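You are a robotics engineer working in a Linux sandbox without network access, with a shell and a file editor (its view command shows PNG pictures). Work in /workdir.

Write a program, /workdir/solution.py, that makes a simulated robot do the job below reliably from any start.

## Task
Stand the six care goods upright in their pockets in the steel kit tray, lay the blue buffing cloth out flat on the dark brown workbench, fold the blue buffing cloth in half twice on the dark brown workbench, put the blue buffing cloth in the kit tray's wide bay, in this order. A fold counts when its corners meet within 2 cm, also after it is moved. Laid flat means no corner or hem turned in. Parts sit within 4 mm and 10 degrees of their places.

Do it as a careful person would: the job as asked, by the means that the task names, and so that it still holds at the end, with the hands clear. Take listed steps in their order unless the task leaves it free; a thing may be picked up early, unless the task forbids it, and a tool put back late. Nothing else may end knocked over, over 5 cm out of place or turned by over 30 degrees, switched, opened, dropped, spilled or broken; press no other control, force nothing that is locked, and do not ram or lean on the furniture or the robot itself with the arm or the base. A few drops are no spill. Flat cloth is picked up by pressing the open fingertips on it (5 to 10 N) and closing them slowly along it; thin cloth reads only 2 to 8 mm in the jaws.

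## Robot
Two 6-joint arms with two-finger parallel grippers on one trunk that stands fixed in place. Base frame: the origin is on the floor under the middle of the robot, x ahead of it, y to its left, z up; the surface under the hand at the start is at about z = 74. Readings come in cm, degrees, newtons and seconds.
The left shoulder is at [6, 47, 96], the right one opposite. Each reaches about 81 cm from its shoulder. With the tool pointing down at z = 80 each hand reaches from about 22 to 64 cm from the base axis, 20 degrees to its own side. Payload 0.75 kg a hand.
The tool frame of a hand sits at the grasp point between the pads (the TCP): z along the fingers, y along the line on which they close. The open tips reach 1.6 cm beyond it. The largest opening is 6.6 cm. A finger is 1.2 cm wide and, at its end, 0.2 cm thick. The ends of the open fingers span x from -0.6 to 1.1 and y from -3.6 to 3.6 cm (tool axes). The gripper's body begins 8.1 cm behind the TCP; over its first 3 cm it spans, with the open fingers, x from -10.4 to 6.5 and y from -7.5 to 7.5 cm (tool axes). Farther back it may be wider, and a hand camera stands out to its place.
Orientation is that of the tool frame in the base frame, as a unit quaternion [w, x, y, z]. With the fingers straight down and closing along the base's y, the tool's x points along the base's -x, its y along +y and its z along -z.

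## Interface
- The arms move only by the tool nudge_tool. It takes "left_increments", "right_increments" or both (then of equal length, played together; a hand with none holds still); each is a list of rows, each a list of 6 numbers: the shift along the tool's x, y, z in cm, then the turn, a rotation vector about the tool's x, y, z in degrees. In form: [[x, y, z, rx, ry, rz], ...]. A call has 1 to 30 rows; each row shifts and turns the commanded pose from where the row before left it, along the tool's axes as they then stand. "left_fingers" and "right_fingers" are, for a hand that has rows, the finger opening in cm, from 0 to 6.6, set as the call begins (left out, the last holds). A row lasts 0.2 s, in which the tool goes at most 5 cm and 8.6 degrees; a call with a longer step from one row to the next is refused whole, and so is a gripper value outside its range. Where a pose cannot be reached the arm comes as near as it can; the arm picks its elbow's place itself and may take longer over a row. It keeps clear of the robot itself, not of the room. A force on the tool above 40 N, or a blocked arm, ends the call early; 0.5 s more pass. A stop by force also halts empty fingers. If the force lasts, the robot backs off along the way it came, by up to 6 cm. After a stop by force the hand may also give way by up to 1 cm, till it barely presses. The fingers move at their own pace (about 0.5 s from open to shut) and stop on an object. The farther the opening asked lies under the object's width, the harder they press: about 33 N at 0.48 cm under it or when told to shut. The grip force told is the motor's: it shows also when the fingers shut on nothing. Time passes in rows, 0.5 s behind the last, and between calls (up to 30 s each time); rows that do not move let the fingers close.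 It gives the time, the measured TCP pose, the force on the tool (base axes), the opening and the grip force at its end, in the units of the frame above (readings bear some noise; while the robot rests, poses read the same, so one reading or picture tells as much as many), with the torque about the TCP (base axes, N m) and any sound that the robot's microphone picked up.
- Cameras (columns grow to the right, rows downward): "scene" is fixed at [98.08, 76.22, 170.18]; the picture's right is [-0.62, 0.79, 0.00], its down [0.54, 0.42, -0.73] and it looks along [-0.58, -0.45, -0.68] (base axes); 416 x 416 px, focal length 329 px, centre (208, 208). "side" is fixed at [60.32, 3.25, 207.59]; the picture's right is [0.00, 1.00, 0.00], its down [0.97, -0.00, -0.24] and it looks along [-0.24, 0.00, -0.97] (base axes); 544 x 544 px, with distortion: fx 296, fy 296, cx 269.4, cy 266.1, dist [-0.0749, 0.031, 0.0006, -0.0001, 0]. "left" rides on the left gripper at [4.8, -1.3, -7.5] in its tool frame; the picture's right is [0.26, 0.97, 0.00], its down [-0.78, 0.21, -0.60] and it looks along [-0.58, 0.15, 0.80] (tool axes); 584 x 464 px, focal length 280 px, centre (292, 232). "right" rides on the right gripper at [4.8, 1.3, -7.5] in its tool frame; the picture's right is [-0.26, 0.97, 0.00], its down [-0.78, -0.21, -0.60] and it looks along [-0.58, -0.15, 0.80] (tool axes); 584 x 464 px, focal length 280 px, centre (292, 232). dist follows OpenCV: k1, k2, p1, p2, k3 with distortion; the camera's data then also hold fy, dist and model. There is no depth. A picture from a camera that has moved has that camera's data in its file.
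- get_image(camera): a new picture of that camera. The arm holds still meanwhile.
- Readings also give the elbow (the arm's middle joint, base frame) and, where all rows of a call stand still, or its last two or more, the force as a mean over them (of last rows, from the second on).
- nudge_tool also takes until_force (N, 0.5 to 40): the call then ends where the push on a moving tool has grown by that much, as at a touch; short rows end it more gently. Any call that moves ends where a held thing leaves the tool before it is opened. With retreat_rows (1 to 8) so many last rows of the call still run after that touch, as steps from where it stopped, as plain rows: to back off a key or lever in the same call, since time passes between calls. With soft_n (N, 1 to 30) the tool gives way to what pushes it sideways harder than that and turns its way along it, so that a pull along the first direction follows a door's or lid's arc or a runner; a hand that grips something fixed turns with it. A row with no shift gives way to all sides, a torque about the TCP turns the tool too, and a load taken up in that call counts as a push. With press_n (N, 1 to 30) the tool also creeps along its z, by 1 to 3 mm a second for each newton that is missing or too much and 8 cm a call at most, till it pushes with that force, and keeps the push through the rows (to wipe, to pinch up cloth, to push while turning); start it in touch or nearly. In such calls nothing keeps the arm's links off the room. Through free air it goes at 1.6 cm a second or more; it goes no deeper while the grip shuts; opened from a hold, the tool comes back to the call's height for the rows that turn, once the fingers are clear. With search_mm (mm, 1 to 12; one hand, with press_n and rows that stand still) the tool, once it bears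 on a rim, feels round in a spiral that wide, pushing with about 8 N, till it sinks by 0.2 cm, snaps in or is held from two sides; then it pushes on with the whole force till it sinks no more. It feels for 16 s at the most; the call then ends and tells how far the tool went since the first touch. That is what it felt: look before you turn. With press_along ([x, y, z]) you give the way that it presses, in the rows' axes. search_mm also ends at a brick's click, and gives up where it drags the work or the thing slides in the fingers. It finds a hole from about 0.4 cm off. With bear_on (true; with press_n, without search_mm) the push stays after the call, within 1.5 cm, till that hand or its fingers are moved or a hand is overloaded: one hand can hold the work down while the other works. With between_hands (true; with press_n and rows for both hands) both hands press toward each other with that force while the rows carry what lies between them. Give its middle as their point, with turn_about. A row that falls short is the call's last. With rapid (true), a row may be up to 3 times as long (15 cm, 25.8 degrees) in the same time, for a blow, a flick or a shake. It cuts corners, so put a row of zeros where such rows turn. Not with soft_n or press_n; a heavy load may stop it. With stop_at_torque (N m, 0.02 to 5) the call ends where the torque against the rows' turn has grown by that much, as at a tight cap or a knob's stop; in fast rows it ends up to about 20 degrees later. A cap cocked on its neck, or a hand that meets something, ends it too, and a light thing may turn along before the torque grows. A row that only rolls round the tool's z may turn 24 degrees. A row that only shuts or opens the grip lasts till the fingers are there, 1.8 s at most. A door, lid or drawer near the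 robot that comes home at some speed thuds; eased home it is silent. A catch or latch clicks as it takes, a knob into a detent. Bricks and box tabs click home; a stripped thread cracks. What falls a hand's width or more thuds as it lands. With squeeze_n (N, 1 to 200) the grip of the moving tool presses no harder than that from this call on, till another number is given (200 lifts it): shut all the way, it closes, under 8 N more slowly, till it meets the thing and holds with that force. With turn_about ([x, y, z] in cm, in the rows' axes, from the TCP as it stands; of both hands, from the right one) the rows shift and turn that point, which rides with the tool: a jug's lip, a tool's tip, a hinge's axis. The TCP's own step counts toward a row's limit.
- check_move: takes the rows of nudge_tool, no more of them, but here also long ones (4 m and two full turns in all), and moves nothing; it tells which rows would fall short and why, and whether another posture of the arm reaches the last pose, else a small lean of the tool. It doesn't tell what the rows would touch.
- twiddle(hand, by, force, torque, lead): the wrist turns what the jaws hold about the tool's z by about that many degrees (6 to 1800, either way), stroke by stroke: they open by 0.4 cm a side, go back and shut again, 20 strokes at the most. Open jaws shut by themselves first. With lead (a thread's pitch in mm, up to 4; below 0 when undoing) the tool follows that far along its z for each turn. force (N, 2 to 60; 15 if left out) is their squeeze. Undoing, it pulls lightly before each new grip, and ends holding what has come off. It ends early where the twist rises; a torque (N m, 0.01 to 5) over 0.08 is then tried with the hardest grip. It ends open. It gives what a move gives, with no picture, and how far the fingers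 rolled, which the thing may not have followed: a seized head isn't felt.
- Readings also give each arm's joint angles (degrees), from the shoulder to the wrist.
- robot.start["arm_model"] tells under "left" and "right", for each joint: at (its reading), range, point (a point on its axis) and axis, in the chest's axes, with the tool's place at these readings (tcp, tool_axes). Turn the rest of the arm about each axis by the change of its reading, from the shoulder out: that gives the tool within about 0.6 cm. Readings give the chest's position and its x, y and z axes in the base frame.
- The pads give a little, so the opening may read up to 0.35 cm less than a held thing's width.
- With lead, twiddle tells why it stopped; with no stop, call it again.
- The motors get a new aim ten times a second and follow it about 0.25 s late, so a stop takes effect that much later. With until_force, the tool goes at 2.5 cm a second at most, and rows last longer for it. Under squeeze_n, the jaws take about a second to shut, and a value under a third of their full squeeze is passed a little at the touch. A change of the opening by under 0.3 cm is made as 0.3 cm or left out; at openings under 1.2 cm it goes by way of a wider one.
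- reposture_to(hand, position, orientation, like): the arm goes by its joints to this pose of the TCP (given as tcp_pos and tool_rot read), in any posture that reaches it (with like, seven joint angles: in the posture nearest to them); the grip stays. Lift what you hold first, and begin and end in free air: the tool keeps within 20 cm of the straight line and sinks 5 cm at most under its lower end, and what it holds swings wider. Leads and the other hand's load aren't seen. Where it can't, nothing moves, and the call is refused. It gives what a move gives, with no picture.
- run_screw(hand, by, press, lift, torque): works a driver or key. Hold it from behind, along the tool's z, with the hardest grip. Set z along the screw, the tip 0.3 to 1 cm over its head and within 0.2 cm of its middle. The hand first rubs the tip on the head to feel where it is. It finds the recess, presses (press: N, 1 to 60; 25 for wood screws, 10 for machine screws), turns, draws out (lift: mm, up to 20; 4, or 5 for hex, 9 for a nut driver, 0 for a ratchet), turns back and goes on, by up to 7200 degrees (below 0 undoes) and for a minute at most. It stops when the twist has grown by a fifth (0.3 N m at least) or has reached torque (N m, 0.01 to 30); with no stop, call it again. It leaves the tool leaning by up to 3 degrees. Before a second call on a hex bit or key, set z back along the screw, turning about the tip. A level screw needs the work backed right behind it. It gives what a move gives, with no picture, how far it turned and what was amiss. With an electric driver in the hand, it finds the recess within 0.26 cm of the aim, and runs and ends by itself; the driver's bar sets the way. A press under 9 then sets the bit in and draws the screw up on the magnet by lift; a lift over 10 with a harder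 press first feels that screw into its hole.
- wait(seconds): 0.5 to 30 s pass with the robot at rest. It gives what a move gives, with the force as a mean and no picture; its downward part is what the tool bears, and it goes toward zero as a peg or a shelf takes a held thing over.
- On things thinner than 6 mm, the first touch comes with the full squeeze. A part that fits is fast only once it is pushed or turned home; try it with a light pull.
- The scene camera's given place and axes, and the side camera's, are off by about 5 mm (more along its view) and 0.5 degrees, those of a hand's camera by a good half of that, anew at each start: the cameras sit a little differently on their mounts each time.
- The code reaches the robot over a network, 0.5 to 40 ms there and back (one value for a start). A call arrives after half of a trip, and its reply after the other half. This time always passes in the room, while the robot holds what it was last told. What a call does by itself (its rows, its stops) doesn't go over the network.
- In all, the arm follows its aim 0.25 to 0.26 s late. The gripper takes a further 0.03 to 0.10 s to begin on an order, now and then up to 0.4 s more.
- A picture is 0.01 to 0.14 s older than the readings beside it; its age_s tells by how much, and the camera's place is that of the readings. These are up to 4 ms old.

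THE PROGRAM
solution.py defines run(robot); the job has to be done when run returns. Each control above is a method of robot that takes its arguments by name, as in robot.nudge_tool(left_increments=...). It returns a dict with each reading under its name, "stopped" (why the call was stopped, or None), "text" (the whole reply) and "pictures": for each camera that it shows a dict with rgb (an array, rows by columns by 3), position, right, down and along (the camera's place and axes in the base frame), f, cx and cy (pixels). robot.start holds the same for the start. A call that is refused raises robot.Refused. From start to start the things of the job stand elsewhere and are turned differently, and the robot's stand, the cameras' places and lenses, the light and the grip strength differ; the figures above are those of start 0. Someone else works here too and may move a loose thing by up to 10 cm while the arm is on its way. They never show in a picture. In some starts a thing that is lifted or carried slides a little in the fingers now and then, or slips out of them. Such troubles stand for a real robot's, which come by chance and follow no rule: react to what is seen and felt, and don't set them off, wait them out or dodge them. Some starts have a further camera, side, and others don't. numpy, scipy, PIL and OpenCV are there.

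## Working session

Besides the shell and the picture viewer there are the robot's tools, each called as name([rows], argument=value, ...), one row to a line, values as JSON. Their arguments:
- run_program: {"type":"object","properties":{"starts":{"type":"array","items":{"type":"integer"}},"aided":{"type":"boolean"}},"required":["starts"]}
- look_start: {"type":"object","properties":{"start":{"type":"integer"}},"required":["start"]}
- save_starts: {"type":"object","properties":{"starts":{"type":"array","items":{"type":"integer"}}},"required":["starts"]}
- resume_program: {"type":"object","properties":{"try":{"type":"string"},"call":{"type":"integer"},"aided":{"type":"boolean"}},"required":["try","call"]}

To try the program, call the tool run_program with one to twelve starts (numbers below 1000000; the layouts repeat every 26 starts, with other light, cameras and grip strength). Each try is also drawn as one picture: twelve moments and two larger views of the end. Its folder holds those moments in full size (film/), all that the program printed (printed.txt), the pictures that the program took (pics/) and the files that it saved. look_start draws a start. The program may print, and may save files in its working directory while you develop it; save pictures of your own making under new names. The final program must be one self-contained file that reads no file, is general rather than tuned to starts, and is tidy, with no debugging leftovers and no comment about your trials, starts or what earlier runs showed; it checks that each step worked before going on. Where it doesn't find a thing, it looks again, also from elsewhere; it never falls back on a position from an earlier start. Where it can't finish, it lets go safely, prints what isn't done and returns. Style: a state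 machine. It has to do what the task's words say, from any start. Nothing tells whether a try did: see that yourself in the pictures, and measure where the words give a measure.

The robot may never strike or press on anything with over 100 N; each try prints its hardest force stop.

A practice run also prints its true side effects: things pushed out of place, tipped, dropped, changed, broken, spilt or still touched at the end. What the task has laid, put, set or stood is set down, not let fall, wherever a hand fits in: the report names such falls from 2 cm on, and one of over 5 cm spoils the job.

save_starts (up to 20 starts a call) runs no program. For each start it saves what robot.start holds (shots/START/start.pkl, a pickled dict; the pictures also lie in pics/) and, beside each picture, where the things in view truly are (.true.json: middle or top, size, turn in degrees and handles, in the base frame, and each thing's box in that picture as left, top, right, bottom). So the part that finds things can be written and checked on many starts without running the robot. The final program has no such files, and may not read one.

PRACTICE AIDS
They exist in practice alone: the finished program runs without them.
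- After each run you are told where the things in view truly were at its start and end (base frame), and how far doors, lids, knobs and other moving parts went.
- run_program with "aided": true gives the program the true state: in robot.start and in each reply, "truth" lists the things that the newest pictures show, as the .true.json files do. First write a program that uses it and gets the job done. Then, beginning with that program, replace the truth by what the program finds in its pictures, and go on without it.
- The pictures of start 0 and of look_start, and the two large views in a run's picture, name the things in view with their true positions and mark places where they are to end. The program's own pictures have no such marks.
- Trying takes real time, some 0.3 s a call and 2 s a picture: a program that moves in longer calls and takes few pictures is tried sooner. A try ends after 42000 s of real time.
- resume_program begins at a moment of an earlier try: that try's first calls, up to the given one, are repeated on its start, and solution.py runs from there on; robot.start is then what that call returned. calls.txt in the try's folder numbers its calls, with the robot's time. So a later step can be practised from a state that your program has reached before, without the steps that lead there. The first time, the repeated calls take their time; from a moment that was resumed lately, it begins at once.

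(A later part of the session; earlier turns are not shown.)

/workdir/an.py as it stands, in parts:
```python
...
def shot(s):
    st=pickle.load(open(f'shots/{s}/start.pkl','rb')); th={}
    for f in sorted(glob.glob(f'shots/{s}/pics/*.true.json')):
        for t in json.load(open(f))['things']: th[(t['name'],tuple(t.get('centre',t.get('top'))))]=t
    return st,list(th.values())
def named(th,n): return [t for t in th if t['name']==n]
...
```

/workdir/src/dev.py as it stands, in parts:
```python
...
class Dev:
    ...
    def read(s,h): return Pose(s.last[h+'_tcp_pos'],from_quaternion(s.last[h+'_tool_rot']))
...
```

View /workdir/v/a.jpg

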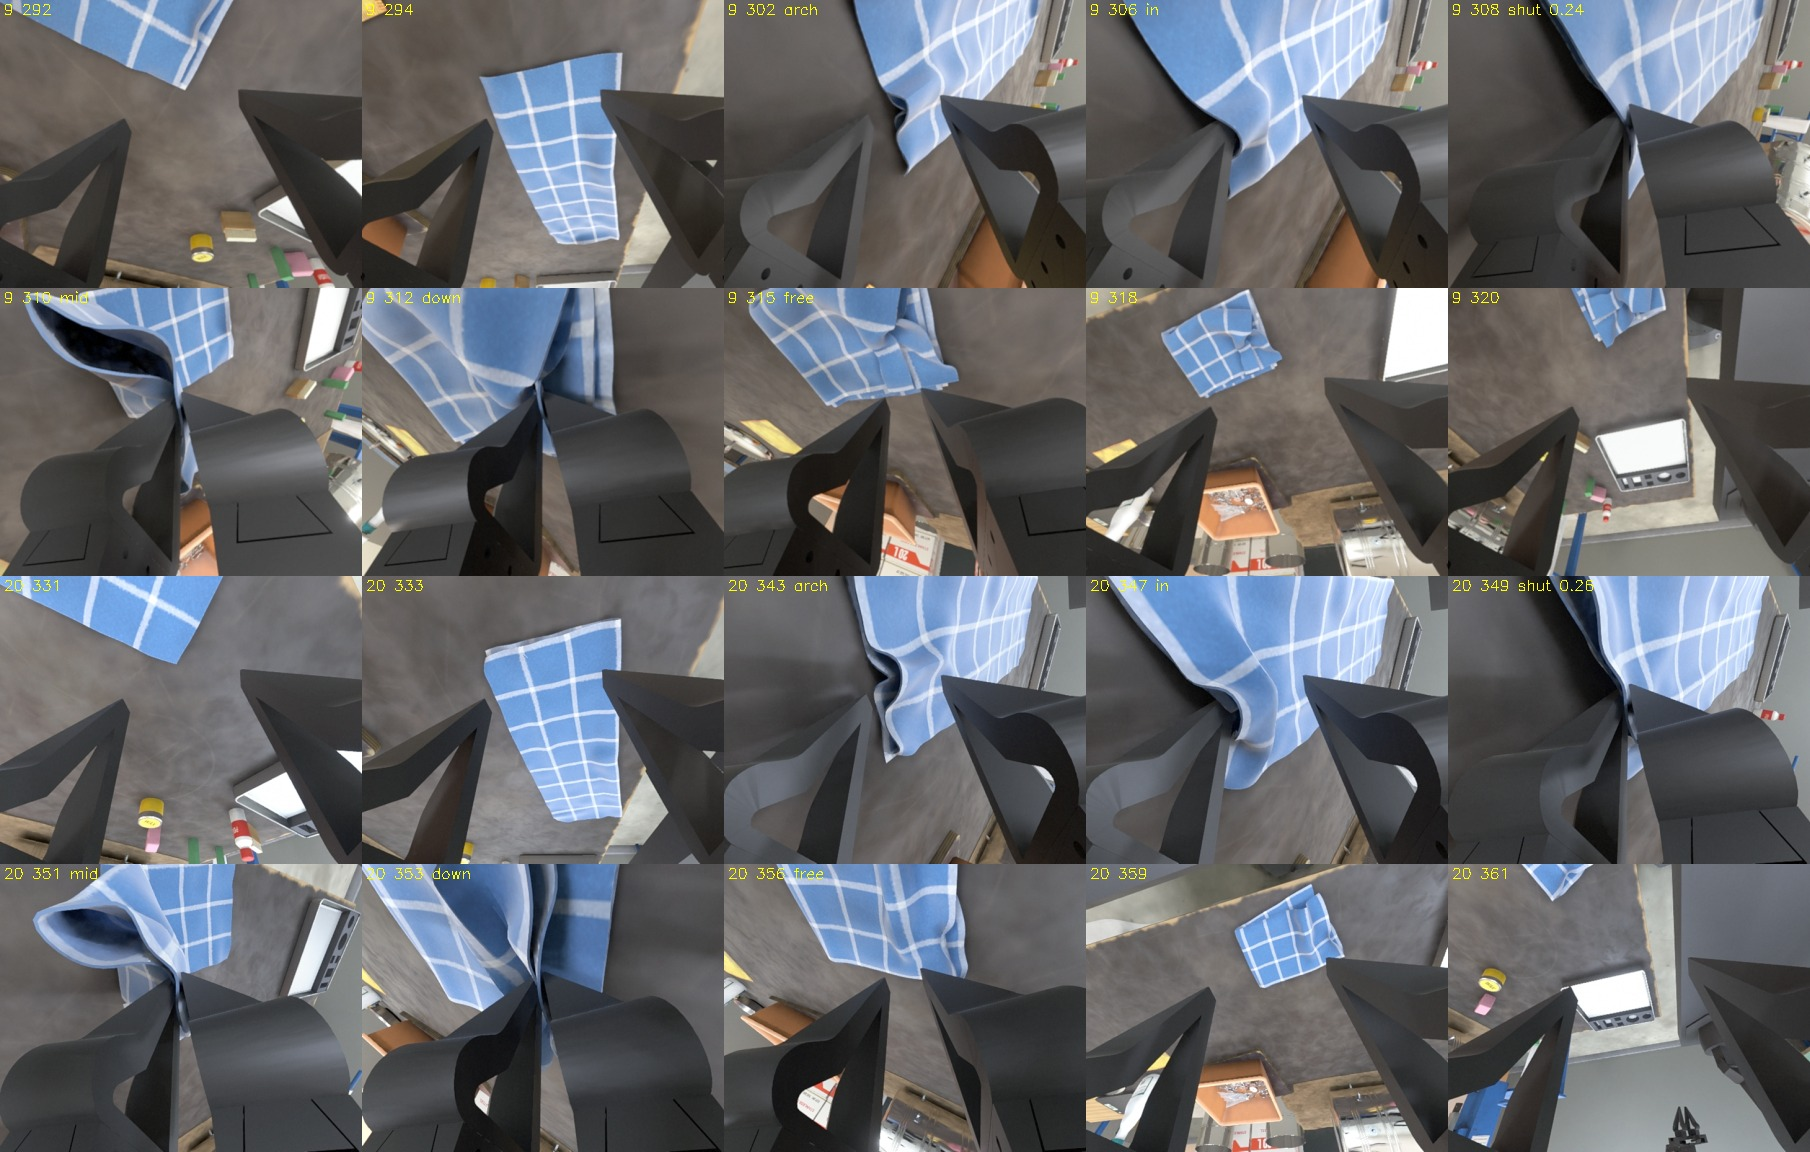

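```bash
cd /workdir; cat sim.py; cat src/f_plan.py | sed -n 1,175p; python3 - <<'E'
exec(open('an.py').read())
for s in range(26):
    st,th=shot(s); t=named(th,'steel kit tray'); b=[x for x in th if 'workbench' in x['name']]
    print(s, [ (np.round(x['centre'][:2]).tolist(),round(x.get('turn',0))) for x in t][:1], [np.round(x.get('centre',x.get('top'))[:2]).tolist() for x in b][:1])
E
```

```text
# offline run of the cloth states: exact arms, drawn pictures, scripted cloth
import sys,os,json,glob,traceback,types
args=sys.argv[1:]; os.makedirs('/tmp/sim%d'%os.getpid(),exist_ok=True); os.chdir('/tmp/sim%d'%os.getpid())
for _f in sorted(glob.glob('/workdir/src/[a-z]_*.py'))+['/workdir/src/dev3.py']: exec(compile(open(_f).read(),_f,'exec'))
class Fake: start={}; Refused=KeyError
Spy(Fake()); KEEP.clear(); VERBOSE='-v' in args; LINES=[]
def P(*a):
    t=' '.join(map(str,a))
    if VERBOSE or t.startswith(('FOLD','STOW',' plan','PULL','TROUBLE','  why','END')): print(t[:230])
SHOW=lambda j:None; EXTRA=lambda j,p:None
def truth(n):
    th={}
    for f in glob.glob('/workdir/shots/%d/pics/*.true.json'%n):
        for t in json.load(open(f))['things']: th[t['name']]=t
    return th
TEX=Chart((0,-120),(110,90),0.2); S=types.SimpleNamespace()
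def rect(frame,a,b): return frame.apply(np.array([(-a,-b,0),(a,-b,0),(a,b,0),(-a,b,0)])/2)
def paint():
    im=np.full(TEX.shape+(3,),(150,150,135),np.uint8); T=Pose(S.table,np.eye(3))
    for poly,col in ((rect(T,72,158),(59,55,54)),(rect(T.shifted(vec(25,-9.2,0)),36,27.5),(170,100,60)),(rect(T.shifted(vec(-3,-38,0)),15,15),(150,135,50)),(rect(S.tray,26.8,24.6),(170,170,170)),(S.cloth,(55,85,130))):
        im[TEX.polygon(poly)>0]=col
    S.im=im
def picture(self,cam):
    a=self.left if cam=='left' else self.right; pose=a.camera_at(a.q)[0]; SPY[0].n+=1
    pic=dict(rgb=np.zeros((464,584,3),np.uint8),position=pose.p,right=pose.R[:,0],down=pose.R[:,1],along=pose.R[:,2],f=280,cx=292,cy=232)
    pts=vec(25,-20,BENCH+0.2)+np.array([(0,0,0),(1,0,0),(1,1,0),(0,1,0)])*5; K=np.array([[280,0,291.5],[0,280,231.5],[0,0,1]])
    H=K@pose.R.T@np.column_stack([vec(0.2,0,0),vec(0,0.2,0),vec(*TEX.low,BENCH+0.2)-pose.p])
    pic['rgb']=cv2.warpPerspective(S.im,H,(584,464)); return View(pic)
def send(self,rows,fingers=None,**o):
    SPY[0].n+=1; SPY[0].clock+=0.5+0.2*max(map(len,rows.values()))
    for a,r in rows.items():
        assert all(norm(x[:3])<=5 and norm(x[3:])<=8.6 for x in r),('row too long',max(norm(x[:3]) for x in r),max(norm(x[3:]) for x in r))
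        a.q=a.goal.copy()
        if fingers is not None: a.opening=max(fingers,0.37)
    g=arms_apart({a:a.q for a in self.arms})
    if g<1: print('ARMS MEET %.1f'%g)
Body.send=send; Body.picture=picture; Body.wait=lambda s,t:None; Arm.learn_give=lambda s,m:None; Job.locate_tray=lambda s:(s.body.park(s.right),s.body.travel(s.left,next(s.left.viewpoints(s.world.tray.apply([0,0,FOAM]),(28,33,38),87))))
_expect=ClothJob.expect
def expect(s,lay,*a): S.lay=lay; _expect(s,lay,*a)
ClothJob.expect=expect
_let=Hands.let_go
def let_go(s,carry,o):
    _let(s,carry,o); l=S.lay; w=l.way
    if l.hang==26:
        S.cloth=rect(l.frame,WIDTH,LENGTH); S.hems+=1
        if S.hems==1:
            a,b=WIDTH/2,LENGTH/2; S.cloth=l.frame.apply(np.array([(-a,-b,0),(a-4,-b,0),(a,4-b,0),(a,b-4,0),(a-4,b,0),(-a,b,0)])*vec(w,1,1))
    elif l.hang==14.5: S.cloth=rect(l.frame,WIDTH/2,LENGTH)
    elif l.hang==22: S.cloth=l.frame.apply(np.array([(11.7,24.2,0),(-11.7,6.55,0),(-6.6,0,0),(-11.7,-6.55,0),(11.7,-24.2,0)])*vec(w,1,1))
    else: S.cloth=l.frame.apply(np.array([(21,0,0),(5,11,0),(-23,0,0),(5,-11,0)])*vec(w,1,1))
    paint()
Hands.let_go=let_go
_att=ClothJob.attempt
ClothJob.attempt=lambda s,w,l:_att(s,w,min(l,5))
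World.chart_rim=lambda s,v:setattr(s,'to_bin',s.to_bin+1.5)
Sheet.alignment=lambda s,a,b,p=4:0.8
Hands.stretch=lambda s,c,step,most:most-3
_fa=ClothJob.fold_again
def fold_again(s):
    r=_fa(s)
    if s.done[-1:]==['second fold']: S.cloth=rect(S.lay.frame@Pose((0,LENGTH/4,0),np.eye(3)),WIDTH/2,LENGTH/2); paint()
    return r
ClothJob.fold_again=fold_again
TABLES={(55,-35.5):(4,6,7,10,11,13,14,16,17,22,25),(60,-30.5):(0,1,2,20),(60,-20.5):(9,),(60,-10.5):(3,8,12,15,18,19,21,23),(65,-10.5):(5,),(50,-40.5):(24,)}
for n in [int(a) for a in args if a!='-v']:
    S.hems=0; th=truth(n); t=th['steel kit tray']; S.tray=level_frame(*t['centre'][:2],t['yaw']); S.table=next(vec(*k,BENCH) for k,v in TABLES.items() if n in v)
    S.cloth=np.array(th['blue buffing cloth']['corners']); m=S.cloth.mean(0); S.cloth=m+(S.cloth-m)*1.1; paint()
    with open('/workdir/runs/014_start1/ck_277.pkl','rb') as fh: pickle.load(fh); job=Loader(fh).load()
    w=job.world; w.cramped=[]; w.move_tray(S.tray); pts=BENCH_CHART.points(BENCH); col=sample(S.im,TEX.cells(pts))
    w.bare=col[...,0]==59; w.to_bin=distance_chart((col[...,0]==170)&(col[...,1]==100))-2.5; w.to_cloth=distance_chart(col[...,2]==130)
    print('== layout',n,'tray',S.tray.p[:2],round(t['yaw']),'table',S.table[:2]); SPY[0].n=SPY[0].clock=0; t0=time.time()
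    c=ClothJob(job)
    try: c.run(c.chart_bench); print('END',c.done,dict(c.attempts),'calls',SPY[0].n,'sim %.0f'%SPY[0].clock,'cpu %.0f'%(time.time()-t0))
    except Exception: print(traceback.format_exc()[-900:])


# ---------------------------------------------------------------- what stands where, and how to move it

BIN_TOP, BIN_HALF, HEAP_TOP = 85.7, 14.0, 80.0
PLATE_FRONT, PLATE_TOP = 18.3, 84.0


@functools.lru_cache(maxsize=None)
def gripper_cloud(opening):
    """Points all over the gripper and the wrist, in the tool frame."""
    parts = [box_points(np.linspace(-10.4, 6.5, 12), np.linspace(-7.5, 7.5, 11), (-8.1,)),
             box_points((-10.4, 6.5), np.linspace(-7.5, 7.5, 11), (-9.6, -11.1)),
             round_points(*[(4.5, z) for z in (-14, -17, -20, -23)])[::3]]
    for side in (-1, 1):
        sections = finger_points(side, opening).reshape(3, 4, 3)
        for a, b in zip(sections, sections[1:]):
            corners = np.linspace(a, b, 8)
            parts += [corners.reshape(-1, 3), ((corners[:, :2] + corners[:, 2:]) / 2).reshape(-1, 3)]
    return np.vstack(parts)


def distance_chart(mask):
    """For each cell of the bench's chart, the distance in cm to the nearest cell of the mask."""
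    return np.minimum(cv2.distanceTransform((~mask).astype(np.uint8), cv2.DIST_L2, 3) * BENCH_CHART.cell, 99)


def on_chart(chart, points):
    """Values of a chart of the bench under the points."""
    index = np.clip(np.round(BENCH_CHART.cells(points)), 0, np.array(BENCH_CHART.shape[::-1]) - 1).astype(int)
    return chart[index[..., 1], index[..., 0]]


class World:
    """What is known to stand on the bench."""

    def __init__(self, tray):
        self.tray, self.tray_doubt = tray, np.zeros((3, 3))
        self.things, self.cramped = [], []
        self.bare = np.zeros(BENCH_CHART.shape, bool)
        self.to_bin = self.to_cloth = self.to_any = self.room = distance_chart(self.bare)

    def chart(self, views):
        """Note where the bench is bare, and where the bin and the cloth are."""
        self.bare = np.any([bench_grain(view)[1] > 0 for view in views], axis=0)
        points = BENCH_CHART.points(BENCH)

        def covered_by(colour):
            seen = np.any([(sample(view.likeness(colour), view.project(points)) > 0.5) & view.shows(view.project(points))
                           for view in views], axis=0)
            return cv2.morphologyEx((seen & ~self.bare).astype(np.uint8), cv2.MORPH_OPEN, np.ones((7, 7), np.uint8)) > 0

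        self.to_bin = distance_chart(covered_by("orange")) - 2.5
        self.to_cloth = distance_chart(covered_by("blue") & (ndimage.binary_fill_holes(
            cv2.morphologyEx(self.bare.astype(np.uint8), cv2.MORPH_CLOSE, np.ones((25, 25), np.uint8)))))

    def chart_rim(self, views):
        """Find the bin's pale rim, which juts out well beyond its foot."""
        pixels = [view.project(BENCH_CHART.points(BIN_TOP - 1.2)) for view in views]
        shown = [view.shows(own) for view, own in zip(views, pixels)]
        glow = [sample(np.clip(tint[..., 0] - tint[..., 1] - 0.25, 0, 0.3) * np.clip(tint[..., 2], 0, 2), own)
                for view, own in zip(views, pixels) for tint in [view.tint - view.bench_tint.astype(np.float32)]]
        glow = np.float32(sum(np.multiply(glow, shown)) / (sum(shown) + 0.5))
        x, y = np.meshgrid(np.arange(-2, 22, BENCH_CHART.cell), np.arange(-16, 16, BENCH_CHART.cell))
        inside = np.minimum(x, BIN_HALF - np.abs(y))
        match = cv2.matchTemplate(glow, np.float32(np.sign(inside) * (np.abs(inside) < 1.2)), cv2.TM_CCORR)
        row, column = np.unravel_index(match.argmax(), match.shape)
        x, y, _ = np.moveaxis(BENCH_CHART.points(0) - BENCH_CHART.points(0)[row, column] - (2, 16, 0), 2, 0)
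        rim = (x > 0) & (np.abs(y) < BIN_HALF)
        P('  rim', match.max(), BENCH_CHART.points(0)[row, column] + (2, 16, 0))
        self.to_bin = distance_chart(rim) - 0.8 if (self.to_bin[rim] < 0).any() else self.to_bin - 5

    def chart_room(self, views, cloth):
        """Note the open bench on which the cloth may be laid, and how far each place is from what stands there."""
        bare = np.any([bench_grain(view)[1] > 0 for view in views], axis=0)
        self.bare = self.bare | bare
        points = BENCH_CHART.points(BENCH)
        tray = (np.abs(self.tray.local(points)[..., :2]) < TRAY_HALF).all(2)
        free = ndimage.binary_fill_holes(cv2.morphologyEx((bare | cloth).astype(np.uint8), cv2.MORPH_CLOSE, np.ones((15, 15)))) & ~tray
        rags = np.any([(sample(view.likeness("yellow"), view.project(points)) > 0.5) & view.shows(view.project(points)) for view in views], 0)
        rags = ndimage.binary_opening(rags & ~bare & ~ndimage.binary_dilation(tray, iterations=40), iterations=3)
        self.to_cloth = distance_chart(rags)
        standing = [np.linalg.norm(points - thing.middle, axis=2) < 5 for thing in self.things if thing.pocket is None]
        standing = np.any([tray, rags, self.to_bin < 2, points[..., 0] < PLATE_FRONT, *standing], 0)
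        self.to_any, self.room = distance_chart(standing), distance_chart(standing | ~free)

    def surface(self):
        """Where the bench is, going by its bare parts."""
        seen = cv2.morphologyEx(self.bare.astype(np.uint8), cv2.MORPH_OPEN, np.ones((15, 15), np.uint8))
        return cv2.fillConvexPoly(np.zeros_like(seen), cv2.convexHull(cv2.findNonZero(seen)), 1) > 0

    def tray_touched(self, by=1.0):
        self.tray_doubt = self.tray_doubt + np.diag((by * vec(0.3, 0.3, 1.0)) ** 2)

    def move_tray(self, tray):
        for thing in self.things:
            if thing.pocket is not None:
                thing.pose = tray @ self.tray.inverse() @ thing.pose
        self.tray = tray

    def track_tray(self, view):
        """Fit a hand's view to the tray, and move the tray by its likely share of the misfit.

        Returns the tray as it stands relative to that camera and how unsure its pockets' place is, or None."""
        view, read = copy.copy(view), view.pose
        for thing in self.things:
            if thing.pocket is not None:
                view.hide(thing.points, 4)
        goods = np.max([view.likeness(colour) for colour in ("red", "yellow", "green", "pink", "blue")], axis=0) > 0.7
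        view.hidden = view.hidden | cv2.dilate(cv2.erode(goods.astype(np.uint8), np.ones((5, 5))), np.ones((15, 15)))
        lever = -np.column_stack([np.eye(6)[:, :2], np.append(np.radians(np.cross(UP, read.p - self.tray.p)), UP)])
        scatter = np.linalg.inv(spread(0.2, 0.2, 0.15, 0.4, 0.4, 0.4)) + lever @ self.tray_doubt @ lever.T
        fits = []
        for shift in [np.zeros(3)] + [0.6 * direction(angle) for angle in range(0, 360, 60)]:
            view.pose = read
            share, information = fit_view(view, self.tray.shifted(shift), np.linalg.inv(scatter), (12, 8, 5, 3, 3))
            fits.append((share - 0.05 * norm(shift), shift, view.pose, information))
            if share > 0.85:
                break
        share, shift, pose, information = max(fits, key=lambda fit: fit[0])
        P('  tray share %.2f' % share, len(fits), len(visible_edges(view, self.tray)[0]), shift, read.twist_to(pose))
        if share < 0.68:
            return None
        seen = read @ pose.inverse() @ self.tray.shifted(shift)
        x, y, yaw = self.tray_doubt @ lever.T @ np.linalg.solve(scatter, read.twist_to(pose))
        noise = np.linalg.inv(information + 1e-3 * np.eye(6))
        self.tray_doubt = self.tray_doubt - self.tray_doubt @ lever.T @ np.linalg.solve(scatter + noise, lever @ self.tray_doubt)
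        self.move_tray(self.tray.moved(vec(x + shift[0], y + shift[1], 0, 0, 0, yaw)))
        swing = np.hstack([np.eye(3), np.radians(np.cross(np.eye(3), seen.apply((STRIP, 0, FOAM)) - read.p)).T])[:2]
        return seen, np.sqrt(np.trace(swing @ np.linalg.inv(np.linalg.inv(scatter) + information) @ swing.T))

    @staticmethod
    def on_bench(point):
        return 14 < point[0] < 88 and -60 < point[1] < 84

    def level_at(self, point):
        """The height of the surface under a point."""
        x, y, _ = self.tray.local(point)
        return BENCH if abs(x) > TRAY_HALF[0] or abs(y) > TRAY_HALF[1] else FOAM if x < STRIP_EDGE else FLOOR

    def pocket_pose(self, number, yaw=0.0):
        return Pose(np.append(POCKETS[number][1], FLOOR), about_z(yaw))

    def in_pocket(self, number, checked=False):
        return Thing(KINDS[POCKETS[number][0]], self.tray @ self.pocket_pose(number), number, checked)

    def gaps(self, points, without=None):
        """The least distance of the points from each thing that is in the way."""
        local = self.tray.local(points)
        walls = np.maximum(np.abs((np.abs(local[:, :2]) - TRAY_HALF + 0.2).max(1)) - 0.2, local[:, 2] - RIM)
        foam = solid_distances(local - vec(STRIP, 0, BENCH), vec(3.55, 12, FOAM - BENCH))
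        columns = np.maximum(np.hypot(points[:, 0] - 6, np.abs(points[:, 1]) - 47) - 14, points[:, 2] - 98)
        gaps = [points[:, 2] - BENCH, walls, foam, np.minimum(np.maximum(points[:, 0] - PLATE_FRONT, points[:, 2] - PLATE_TOP), columns),
                np.maximum(on_chart(self.to_bin, points), points[:, 2] - BIN_TOP),
                np.maximum(on_chart(self.to_cloth, points), points[:, 2] - HEAP_TOP) + 0.3]
        return np.array([gap.min() for gap in gaps + [t.distances(points) for t in self.things if t is not without]])

    def carrying_path(self, start, end, cloud, without):
        """Poses from start to end, each as low as lets the cloud pass over everything."""
        twist = start.twist_to(end)
        shares = np.linspace(0, 1, int(max(norm(twist[:3]) / 1.5, norm(twist[3:]) / 8)) + 3)
        poses, rises = [start.toward(end, share) for share in shares], []
        for pose in poses:
            points = pose.apply(cloud)
            rises.append(next((rise for rise in range(14) if self.gaps(points + rise * UP, without).min() > 1.0), 14))
        rises = ndimage.maximum_filter1d(rises, 3)
        steps = np.abs(np.subtract.outer(range(len(poses)), range(len(poses))))
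        return [pose.shifted(rise * UP) for pose, rise in zip(poses, (rises - 1.2 * steps).max(1))]


def entry_poses(kind, way, steepness):
    """Poses that take a thing into its pocket, relative to its seat: tilted, it dips the corner that lies
    toward heading `way` in, leans it against the walls there, and rights itself along them."""
    toward = np.sign(direction(way).round(3)) if kind.symmetry else direction(way)
    corner = toward * kind.size / 2
0 [([38.0, 28.0], 0)] [[60.0, -30.0]]
1 [([37.0, 32.0], 0)] [[60.0, -30.0]]
2 [([40.0, 24.0], 0)] [[60.0, -30.0]]
3 [([42.0, 50.0], 0)] [[60.0, -10.0]]
4 [([36.0, 27.0], 0)] [[55.0, -36.0]]
5 [([44.0, 53.0], 0)] [[65.0, -10.0]]
6 [([32.0, 26.0], 0)] [[55.0, -36.0]]
7 [([35.0, 28.0], 0)] [[55.0, -36.0]]
8 [([38.0, 48.0], 0)] [[60.0, -10.0]]
9 [([38.0, 31.0], 0)] [[60.0, -20.0]]
10 [([34.0, 24.0], 0)] [[55.0, -36.0]]
11 [([35.0, 27.0], 0)] [[55.0, -36.0]]
12 [([43.0, 54.0], 0)] [[60.0, -10.0]]
13 [([33.0, 28.0], 0)] [[55.0, -36.0]]
14 [([36.0, 25.0], 0)] [[55.0, -36.0]]
15 [([38.0, 46.0], 0)] [[60.0, -10.0]]
16 [([35.0, 28.0], 0)] [[55.0, -36.0]]
17 [([36.0, 14.0], 0)] [[55.0, -36.0]]
18 [([40.0, 41.0], 0)] [[60.0, -10.0]]
19 [([40.0, 52.0], 0)] [[60.0, -10.0]]
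20 [([38.0, 33.0], 0)] [[60.0, -30.0]]
21 [([38.0, 46.0], 0)] [[60.0, -10.0]]
22 [([33.0, 28.0], 0)] [[55.0, -36.0]]
23 [([40.0, 43.0], 0)] [[60.0, -10.0]]
24 [([33.0, 21.0], 0)] [[50.0, -40.0]]
25 [([35.0, 23.0], 0)] [[55.0, -36.0]]
```

```bash
cd /workdir && cat src/c_arm.py; sed -n 1,182p src/a_base.py | grep -n "^def \|^class \|^[A-Z_, ]* = \|    def " 
```

```text
# ---------------------------------------------------------------- arms

class Trouble(Exception):
    """A step did not go as planned; the job looks again and decides anew."""


class Slip(Trouble):
    """A call ended early: what was held left the hand, or the hand met something."""


def box_points(xs, ys, zs):
    return np.array([(x, y, z) for x in xs for y in ys for z in zs], float)


def finger_points(side, opening):
    """Corners of one finger in the tool frame."""
    sections = ((TIP, -0.25, 0.95, 0.0, 0.2), (-3.1, -1.85, 1.9, 0.3, 2.2), (-5.9, -2.8, 2.7, 0.3, 2.4))
    return np.vstack([box_points((x0, x1), (side * (opening / 2 + y0), side * (opening / 2 + y1)), (z,))
                      for z, x0, x1, y0, y1 in sections])


GRIPPER = np.vstack([finger_points(-1, OPEN), finger_points(1, OPEN),
                     box_points((-10.4, 6.5), (-7.5, 7.5), (-8.1, -11.1))])


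def finger_edges(opening):
    """Points on the fingertips' outline as the hand's camera sees it: points, tangents, outward directions."""
    rows = []
    for side in (-1, 1):
        y = opening / 2 + 0.013
        for start, along, length, outward in (
                (vec(0.855, side * y, TIP), vec(-1, 0, 0), 1.015, vec(0, -side, 0)),
                (vec(-0.16, side * y, TIP), vec(-0.341, side * 0.089, -1), 4.5, vec(0, -side, 0)),
                (vec(0.855, side * (y + 0.153), TIP), vec(0.202, side * 0.427, -1), 3.5, vec(1, 0, 0))):
            rows += [(start + along * length * share, unit(along), outward) for share in np.linspace(0.15, 0.85, 14)]
    return [np.array(column) for column in zip(*rows)]


class Arm:
    """One arm: where it is read, where it truly is, and what to command to bring it somewhere.

    `errors` are the calibrated faults of the chain from the base to the camera: six joint offsets,
    the last link's shift and turn, and the base's shift and tilt."""

    ERROR_SPREAD = vec(1.2, 0.8, 0.5, 3, 3, 3, 0.3, 0.3, 0.4, 0.35, 0.35, 0.35, 0.9, 0.9, 0.4, 0.7, 0.7)
    JOINT_MARGIN = vec(5, 0.7, 5, 5, 5, 5)
    JOINT_PLAY = vec(0.08, 0.08, 0.08, 0.2, 0.25, 0.3)

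    def __init__(self, side, start):
        self.side = side
        self.sign = 1 if side == "left" else -1
        chest = Pose(start["chest position"], Rotation.from_matrix(np.array(start["chest axes"]).T).as_matrix())
        self.model = Kinematics(start["arm_model"][side], chest)
        self.shoulder = self.model.shoulder
        self.note(start)
        self.given_mount = self.read.inverse() @ View(start["pictures"][side]).pose
        self.mount = self.given_mount
        self.errors = np.zeros(len(self.ERROR_SPREAD))
        self.command, self.aim, self.goal = self.read, self.q.copy(), self.q.copy()
        self.drift = np.zeros(6)
        self.give = np.column_stack([(0, 0.16, 0.19, 0.5, 0.5, 0), (0.24, 0.55, 0.45, 0.17, 0.15, 0.23)])
        self.give_doubt = [np.diag(vec(sag, 0.15) ** 2) for sag in (0.01, 0.04, 0.04, 0.3, 0.3, 0.01)]

    def note(self, reply):
        self.read = Pose(reply[self.side + "_tcp_pos"], from_quaternion(reply[self.side + "_tool_rot"]))
        joints = np.array(reply[self.side + "_joint angles"])[self.model.used]
        finer = self.model.inverse(self.read, joints)
        self.q = finer if finer is not None and np.abs(finer - joints).max() < 0.5 else joints
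        self.force = np.array(reply[self.side + "_wrist_force"], float)
        self.opening = reply[self.side + "_opening"]
        self.grip = reply[self.side + "_gripper_force"]

    # true poses

    def base_fault(self, errors):
        tilt = turn([errors[15], errors[16], 0.0])
        return Pose(errors[12:15] + self.shoulder - tilt @ self.shoulder, tilt)

    def camera_at(self, q, errors=None):
        """The camera's true pose at joint readings q, and its twist for a unit of each error."""
        errors = self.errors if errors is None else errors
        tool, points, axes = self.model.chain(q + errors[:6])
        camera = tool @ self.given_mount.moved(errors[6:12])
        spin = lambda axes, about: np.vstack([np.radians(np.cross(axes, camera.p - about)).T, axes.T])
        slide = lambda axes: np.vstack([axes.T, np.zeros((3, 3))])
        slope = np.hstack([spin(axes, points), slide(tool.R.T), spin(tool.R.T, camera.p),
                           slide(np.eye(3)), spin(np.eye(3)[:2], self.shoulder)])
        return self.base_fault(errors) @ camera, slope

    def last_link(self):
        return self.given_mount.moved(self.errors[6:12]) @ self.mount.inverse()

    def tool_at(self, q):
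        return self.base_fault(self.errors) @ self.model.forward(q + self.errors[:6]) @ self.last_link()

    @property
    def tool(self):
        return self.tool_at(self.q)

    def joints_for(self, pose, seed=None):
        """Joint readings at which the tool truly stands at `pose`, or None if that is out of easy reach."""
        plain = self.base_fault(self.errors).inverse() @ pose @ self.last_link().inverse()
        q = self.model.solve(plain, (self.goal if seed is None else seed) + self.errors[:6])
        if q is None:
            return None
        q = q - self.errors[:6]
        low, high = self.model.limits.T + np.outer((1, -1), self.JOINT_MARGIN)
        easy = (q > low).all() and (q < high).all() and q[2] > 18 and q[4] > 8 and abs(q[3]) < 110
        return q if easy else None

    def viewpoints(self, point, distances, clear=85.0):
        """Joints at which the camera looks at a point from behind the fingers, the nearest and steepest first."""
        outward = heading(point - self.shoulder)
        for distance, yaw, lean in itertools.product(distances, (0, -50, 50, -100, 100), (0, 12, 24, -15)):
            R = pointing_down(outward + yaw, lean)
            tool = Pose(point - R @ self.mount.apply(distance * unit((0, -0.28, 1))), R)
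            q = self.joints_for(tool, np.zeros(6))
            if q is not None and tool.apply(GRIPPER)[:, 2].min() > clear and tool.p[0] > 22:
                yield q

    # sag and friction

    def loads(self, q):
        """Rough gravity torque on each joint."""
        tool, points, axes = self.model.chain(q)
        masses = ((0.8, (points[1] + points[2]) / 2, 1), (0.6, (points[2] + points[4]) / 2, 2),
                  (0.9, points[4] + (tool.p - points[4]) * 0.42 - tool.R[:, 0], 5))
        torque = np.zeros(6)
        for mass, centre, last in masses:
            lever = np.cross(centre - points[:last + 1], UP)
            torque[:last + 1] -= 0.0981 * mass * (lever * axes[:last + 1]).sum(1)
        return torque

    def aim_for(self, q, drift):
        """Joint command that brings the joints to q, when they last moved the way of `drift` (-1 to 1)."""
        return q - self.give[:, 0] * self.loads(q) + self.give[:, 1] * drift

    def learn_give(self, moved):
        """Refine sag and friction from where the joints came to rest in free air."""
        loads = self.loads(self.q)
        for i in np.flatnonzero(moved & (np.abs(self.drift) > 0.95)):
            feature = vec(loads[i], -self.drift[i])
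            doubt = self.give_doubt[i]
            gain = doubt @ feature / (feature @ doubt @ feature + 0.25 ** 2)
            self.give[i] += gain * np.clip(self.q[i] - self.aim[i] - self.give[i] @ feature, -0.8, 0.8)
            self.give_doubt[i] = doubt - np.outer(gain, feature @ doubt)

    def row_to(self, aim):
        """The row that takes the command to the joint aim."""
        pose = self.model.forward(aim)
        step = self.command.inverse() @ pose
        self.command, self.aim = pose, aim
        return [float(v) for v in (*step.p, *turn_of(step.R))]

    def rows_along(self, joints):
        rows = []
        for q in joints:
            self.drift = np.clip(self.drift + (q - self.goal) / 0.15, -1, 1)
            self.goal = q
            rows.append(self.row_to(self.aim_for(q, self.drift)))
        return rows

    def line(self, poses, step, count=None, seed=None):
        """Joints along straight lines from the present goal through the poses, or None."""
        q = self.goal if seed is None else seed
        here, joints = self.tool_at(q), []
        for pose in poses:
            pieces = count or self.pieces(here, pose, step)
            for share in np.arange(1, pieces + 1) / pieces:
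                q, before = self.joints_for(here.toward(pose, share), q), q
                if q is None or np.abs(q - before).max() > 40:
                    return None
                joints.append(q)
            here = pose
        return joints

    @staticmethod
    def pieces(here, there, step):
        twist = here.twist_to(there)
        return max(1, int(np.ceil(max(norm(twist[:3]) / step, norm(twist[3:]) / min(7.0, 3.5 * step)))))

    def sweep(self, q, seed=None):
        """Joints along a straight line in joint space, in steps that a row allows."""
        start = self.goal if seed is None else seed
        probes = [self.model.forward(start + (q - start) * share) for share in np.linspace(0, 1, 7)]
        count = 6 * max(norm(a.twist_to(b)[:3]) / 3.8 for a, b in zip(probes, probes[1:]))
        count = int(np.ceil(max(count, 6 * max(norm(a.twist_to(b)[3:]) / 7 for a, b in zip(probes, probes[1:])), 1)))
        return [start + (q - start) * share for share in np.arange(1, count + 1) / count]


class Body:
    """The robot: moves of one or both arms, grips and pictures."""

    def __init__(self, robot):
        self.robot = robot
        self.left, self.right = Arm("left", robot.start), Arm("right", robot.start)
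        self.arms = (self.left, self.right)
        self.fixed_cameras = [name for name in ("side", "scene") if name in robot.start["pictures"]]
        self.bench_tints = {}

    def other(self, arm):
        return self.right if arm is self.left else self.left

    def note(self, reply):
        for arm in self.arms:
            arm.note(reply)

    def synchronise(self, arm, lift=0.0):
        """Make the command a known pose again, close to where the arm stands."""
        for rise in (lift, lift + 1.5, lift + 4.0):
            q = arm.model.inverse(arm.read.shifted(rise * UP), arm.q)
            if q is None:
                continue
            aim = arm.aim_for(q, np.zeros(6))
            pose = arm.model.forward(aim)
            like = np.insert(aim, 2, 0.0).tolist()
            try:
                self.note(self.robot.reposture_to(hand=arm.side, position=pose.p.tolist(),
                                                  orientation=to_quaternion(pose.R), like=like))
            except self.robot.Refused:
                continue
            arm.command, arm.aim, arm.goal, arm.drift = pose, aim, q, np.zeros(6)
            return
        arm.goal, arm.drift = arm.q.copy(), np.zeros(6)
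        arm.aim = arm.aim_for(arm.q, arm.drift)
        arm.command = arm.model.forward(arm.aim)

    def send(self, rows, fingers=None, **options):
        """Play rows, given for each arm, together; raises Slip if a call ends early."""
        length = max(len(own) for own in rows.values())
        for first in range(0, length, 30):
            call = dict(options)
            for arm, own in rows.items():
                call[arm.side + "_increments"] = (own + [[0.0] * 6] * (length - len(own)))[first:first + 30]
                if fingers is not None:
                    call[arm.side + "_fingers"] = float(fingers)
            try:
                reply = self.robot.nudge_tool(**call)
                self.note(reply)
                stopped = reply["stopped"] or next((key for key in reply if "out of reach" in key), None)
            except self.robot.Refused as refusal:
                stopped = str(refusal)
            if stopped:
                for arm in rows:
                    self.synchronise(arm, 0.5)
                raise Slip(stopped)

    def follow(self, joints, fingers=None, free=True, **options):
        """Take each arm along its list of joint readings."""
        before = {arm: arm.q for arm in joints}
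        self.send({arm: arm.rows_along(path) for arm, path in joints.items()}, fingers, **options)
        if free:
            for arm in joints:
                arm.learn_give(np.abs(arm.q - before[arm]) > 1.5)

    def move(self, arm, poses, step=3.0, fingers=None, free=True):
        """Take the tool along straight lines through the poses."""
        joints = arm.line(poses, step)
        if joints is None:
            raise Trouble("the %s hand cannot go there" % arm.side)
        self.follow({arm: joints}, fingers, free)

    def move_both(self, poses, step=3.0, fingers=None, free=True):
        """Take several tools along straight lines through their poses, in step with each other."""
        joints = {arm: [arm.goal] for arm in poses}
        for stage in zip(*poses.values()):
            count = max(arm.pieces(arm.tool_at(joints[arm][-1]), pose, step) for arm, pose in zip(poses, stage))
            for arm, pose in zip(poses, stage):
                part = arm.line([pose], step, count, joints[arm][-1])
                if part is None:
                    raise Trouble("the %s hand cannot go there" % arm.side)
                joints[arm] += part
        self.follow({arm: path[1:] for arm, path in joints.items()}, fingers, free)

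    def travel(self, arm, q, clear=87.0, fingers=None):
        """Swing the arm by its joints to q, raising it on the way so that the gripper stays above `clear`."""
        lowest = lambda joints: arm.tool_at(joints).apply(GRIPPER)[:, 2].min()
        clear = min(clear, lowest(arm.goal) - 0.3, lowest(q) - 0.3)
        for raised in (0, 6, 12, 18, 26, 36):
            middle = (arm.goal + q) / 2 - vec(0, raised, 0, 0, 0, 0)
            path = arm.sweep(middle) + arm.sweep(q, middle) if raised else arm.sweep(q)
            if min(lowest(joints) for joints in path) >= clear:
                break
        self.follow({arm: path}, fingers)

    def park(self, arm):
        """Take the hand up and out to its own side."""
        pose = Pose(vec(24, 66 * arm.sign, 106), pointing_down(45 * arm.sign))
        if norm(arm.tool.p - pose.p) > 5:
            self.rise(arm)
            self.travel(arm, arm.joints_for(pose, np.zeros(6)))

    def rise(self, arm, clear=85.0):
        """Lift the hand straight up until the whole gripper is above `clear`."""
        tool = arm.tool_at(arm.goal)
        lacking = clear - tool.apply(GRIPPER)[:, 2].min()
        if lacking > 0.5:
            joints = arm.line([tool.shifted(lacking * UP)], 2.5) or arm.sweep(arm.goal - vec(0, lacking * 1.2, 0, 0, 0, 0))
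            self.follow({arm: joints}, free=False)

    def settle(self, arms, tolerance, tries=4):
        """Work against friction until each tool is within `tolerance` of its goal."""
        for _ in range(tries):
            rows = {}
            for arm in arms:
                miss = arm.goal - arm.q
                if norm(arm.tool.apply([0, 0, 3]) - arm.tool_at(arm.goal).apply([0, 0, 3])) > tolerance:
                    turned = (np.abs(miss) > 0.12) & (miss * arm.drift < 0)
                    wanted = np.where(turned, np.sign(miss), arm.drift)
                    aim = arm.aim + np.clip(miss, -3, 3) * 0.9 + 0.6 * arm.give[:, 1] * (wanted - arm.drift)
                    arm.drift = wanted
                    rows[arm] = [arm.row_to(aim)]
            if not rows:
                return
            self.send(rows)

    def fingers(self, arms, opening, **options):
        """Open or shut the fingers, with the joints eased first so that the jolt does not move them on."""
        for arm in arms:
            arm.drift = np.zeros(6)
        self.send({arm: [arm.row_to(arm.aim_for(arm.goal, arm.drift))] for arm in arms})
        self.set_fingers(arms, opening, **options)

    def set_fingers(self, arms, opening, **options):
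        self.send({arm: [[0.0] * 6] for arm in arms}, opening, **options)

    def wait(self, seconds):
        self.note(self.robot.wait(seconds=seconds))

    def picture(self, camera):
        view = View(self.robot.get_image(camera=camera)["pictures"][camera])
        tints = self.bench_tints.setdefault(camera, [])
        if len(tints) < 12:
            tints += [tint for tint in [view.measure_bench()] if tint is not None]
        if tints:
            view.bench_tint = np.median(tints, axis=0)
        return view

    def look(self, arm):
        """A picture from a hand's camera at its calibrated pose, with the fingers masked."""
        view = self.picture(arm.side)
        view.q = arm.q.copy()
        view.pose = arm.camera_at(arm.q)[0]
        tool = arm.tool
        for side in (-1, 1):
            view.hide(tool.apply(finger_points(side, arm.opening)), 18 if arm.mount is arm.given_mount else 6)
        return view


def fit_mount(arm, views):
    """The camera's true place on the gripper, from the open fingers' outline in several pictures."""
    view = copy.copy(views[0])
    brightest = np.percentile([v.shade for v in views], 80, axis=0).astype(np.float32)
    points, tangents, outward = finger_edges(OPEN)
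    fault = np.zeros(6)
    for reach in (24, 14, 8, 4, 3):
        view.pose = arm.given_mount.moved(fault)
        pixels, normals = view.normals(points, tangents, outward)
        steps, values = profiles(brightest, pixels, normals, reach + 1)
        offsets, found = peaks(steps[1:-1], values[:, 2:] - values[:, :-2], 0.05, 0.4, np.diff(np.exp(values))[:, 1:])
        edges = pixels + offsets[:, None] * normals

        def misses(x):
            seen = view.pixels(arm.given_mount.moved(x).local(points))
            return ((seen - edges) * normals).sum(1)[found] / (reach / 4)

        fault = robust_fit(misses, fault, spread(0.3, 0.3, 0.4, 0.3, 0.3, 0.3))[0]
    return arm.given_mount.moved(fault)
12:UP = np.array([0.0, 0.0, 1.0])
13:BENCH = 74.0
14:TIP = 1.6
15:OPEN = 6.6
20:def vec(*values):
24:def unit(v):
29:def norm(v):
33:def wrap(angle, period=360.0):
37:def heading(v):
41:def direction(angle):
45:def turn(rotvec):
50:def turn_of(matrix):
55:def about_z(angle):
59:def from_quaternion(q):
63:def to_quaternion(matrix):
68:def pointing_down(yaw, lean=0.0, lean_to=None):
74:class Pose:
77:    def __init__(self, p, R):
81:    def __matmul__(self, other):
84:    def inverse(self):
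87:    def apply(self, points):
90:    def local(self, points):
93:    def shifted(self, shift):
96:    def moved(self, twist):
100:    def twist_to(self, other):
103:    def toward(self, other, share):
107:class Kinematics:
110:    def __init__(self, model, chest):
124:    def chain(self, q):
134:    def forward(self, q):
137:    def jacobian(self, q):
142:    def inverse(self, pose, seed):
154:    def posture(self, wrists):
167:    def solve(self, pose, seed):
```

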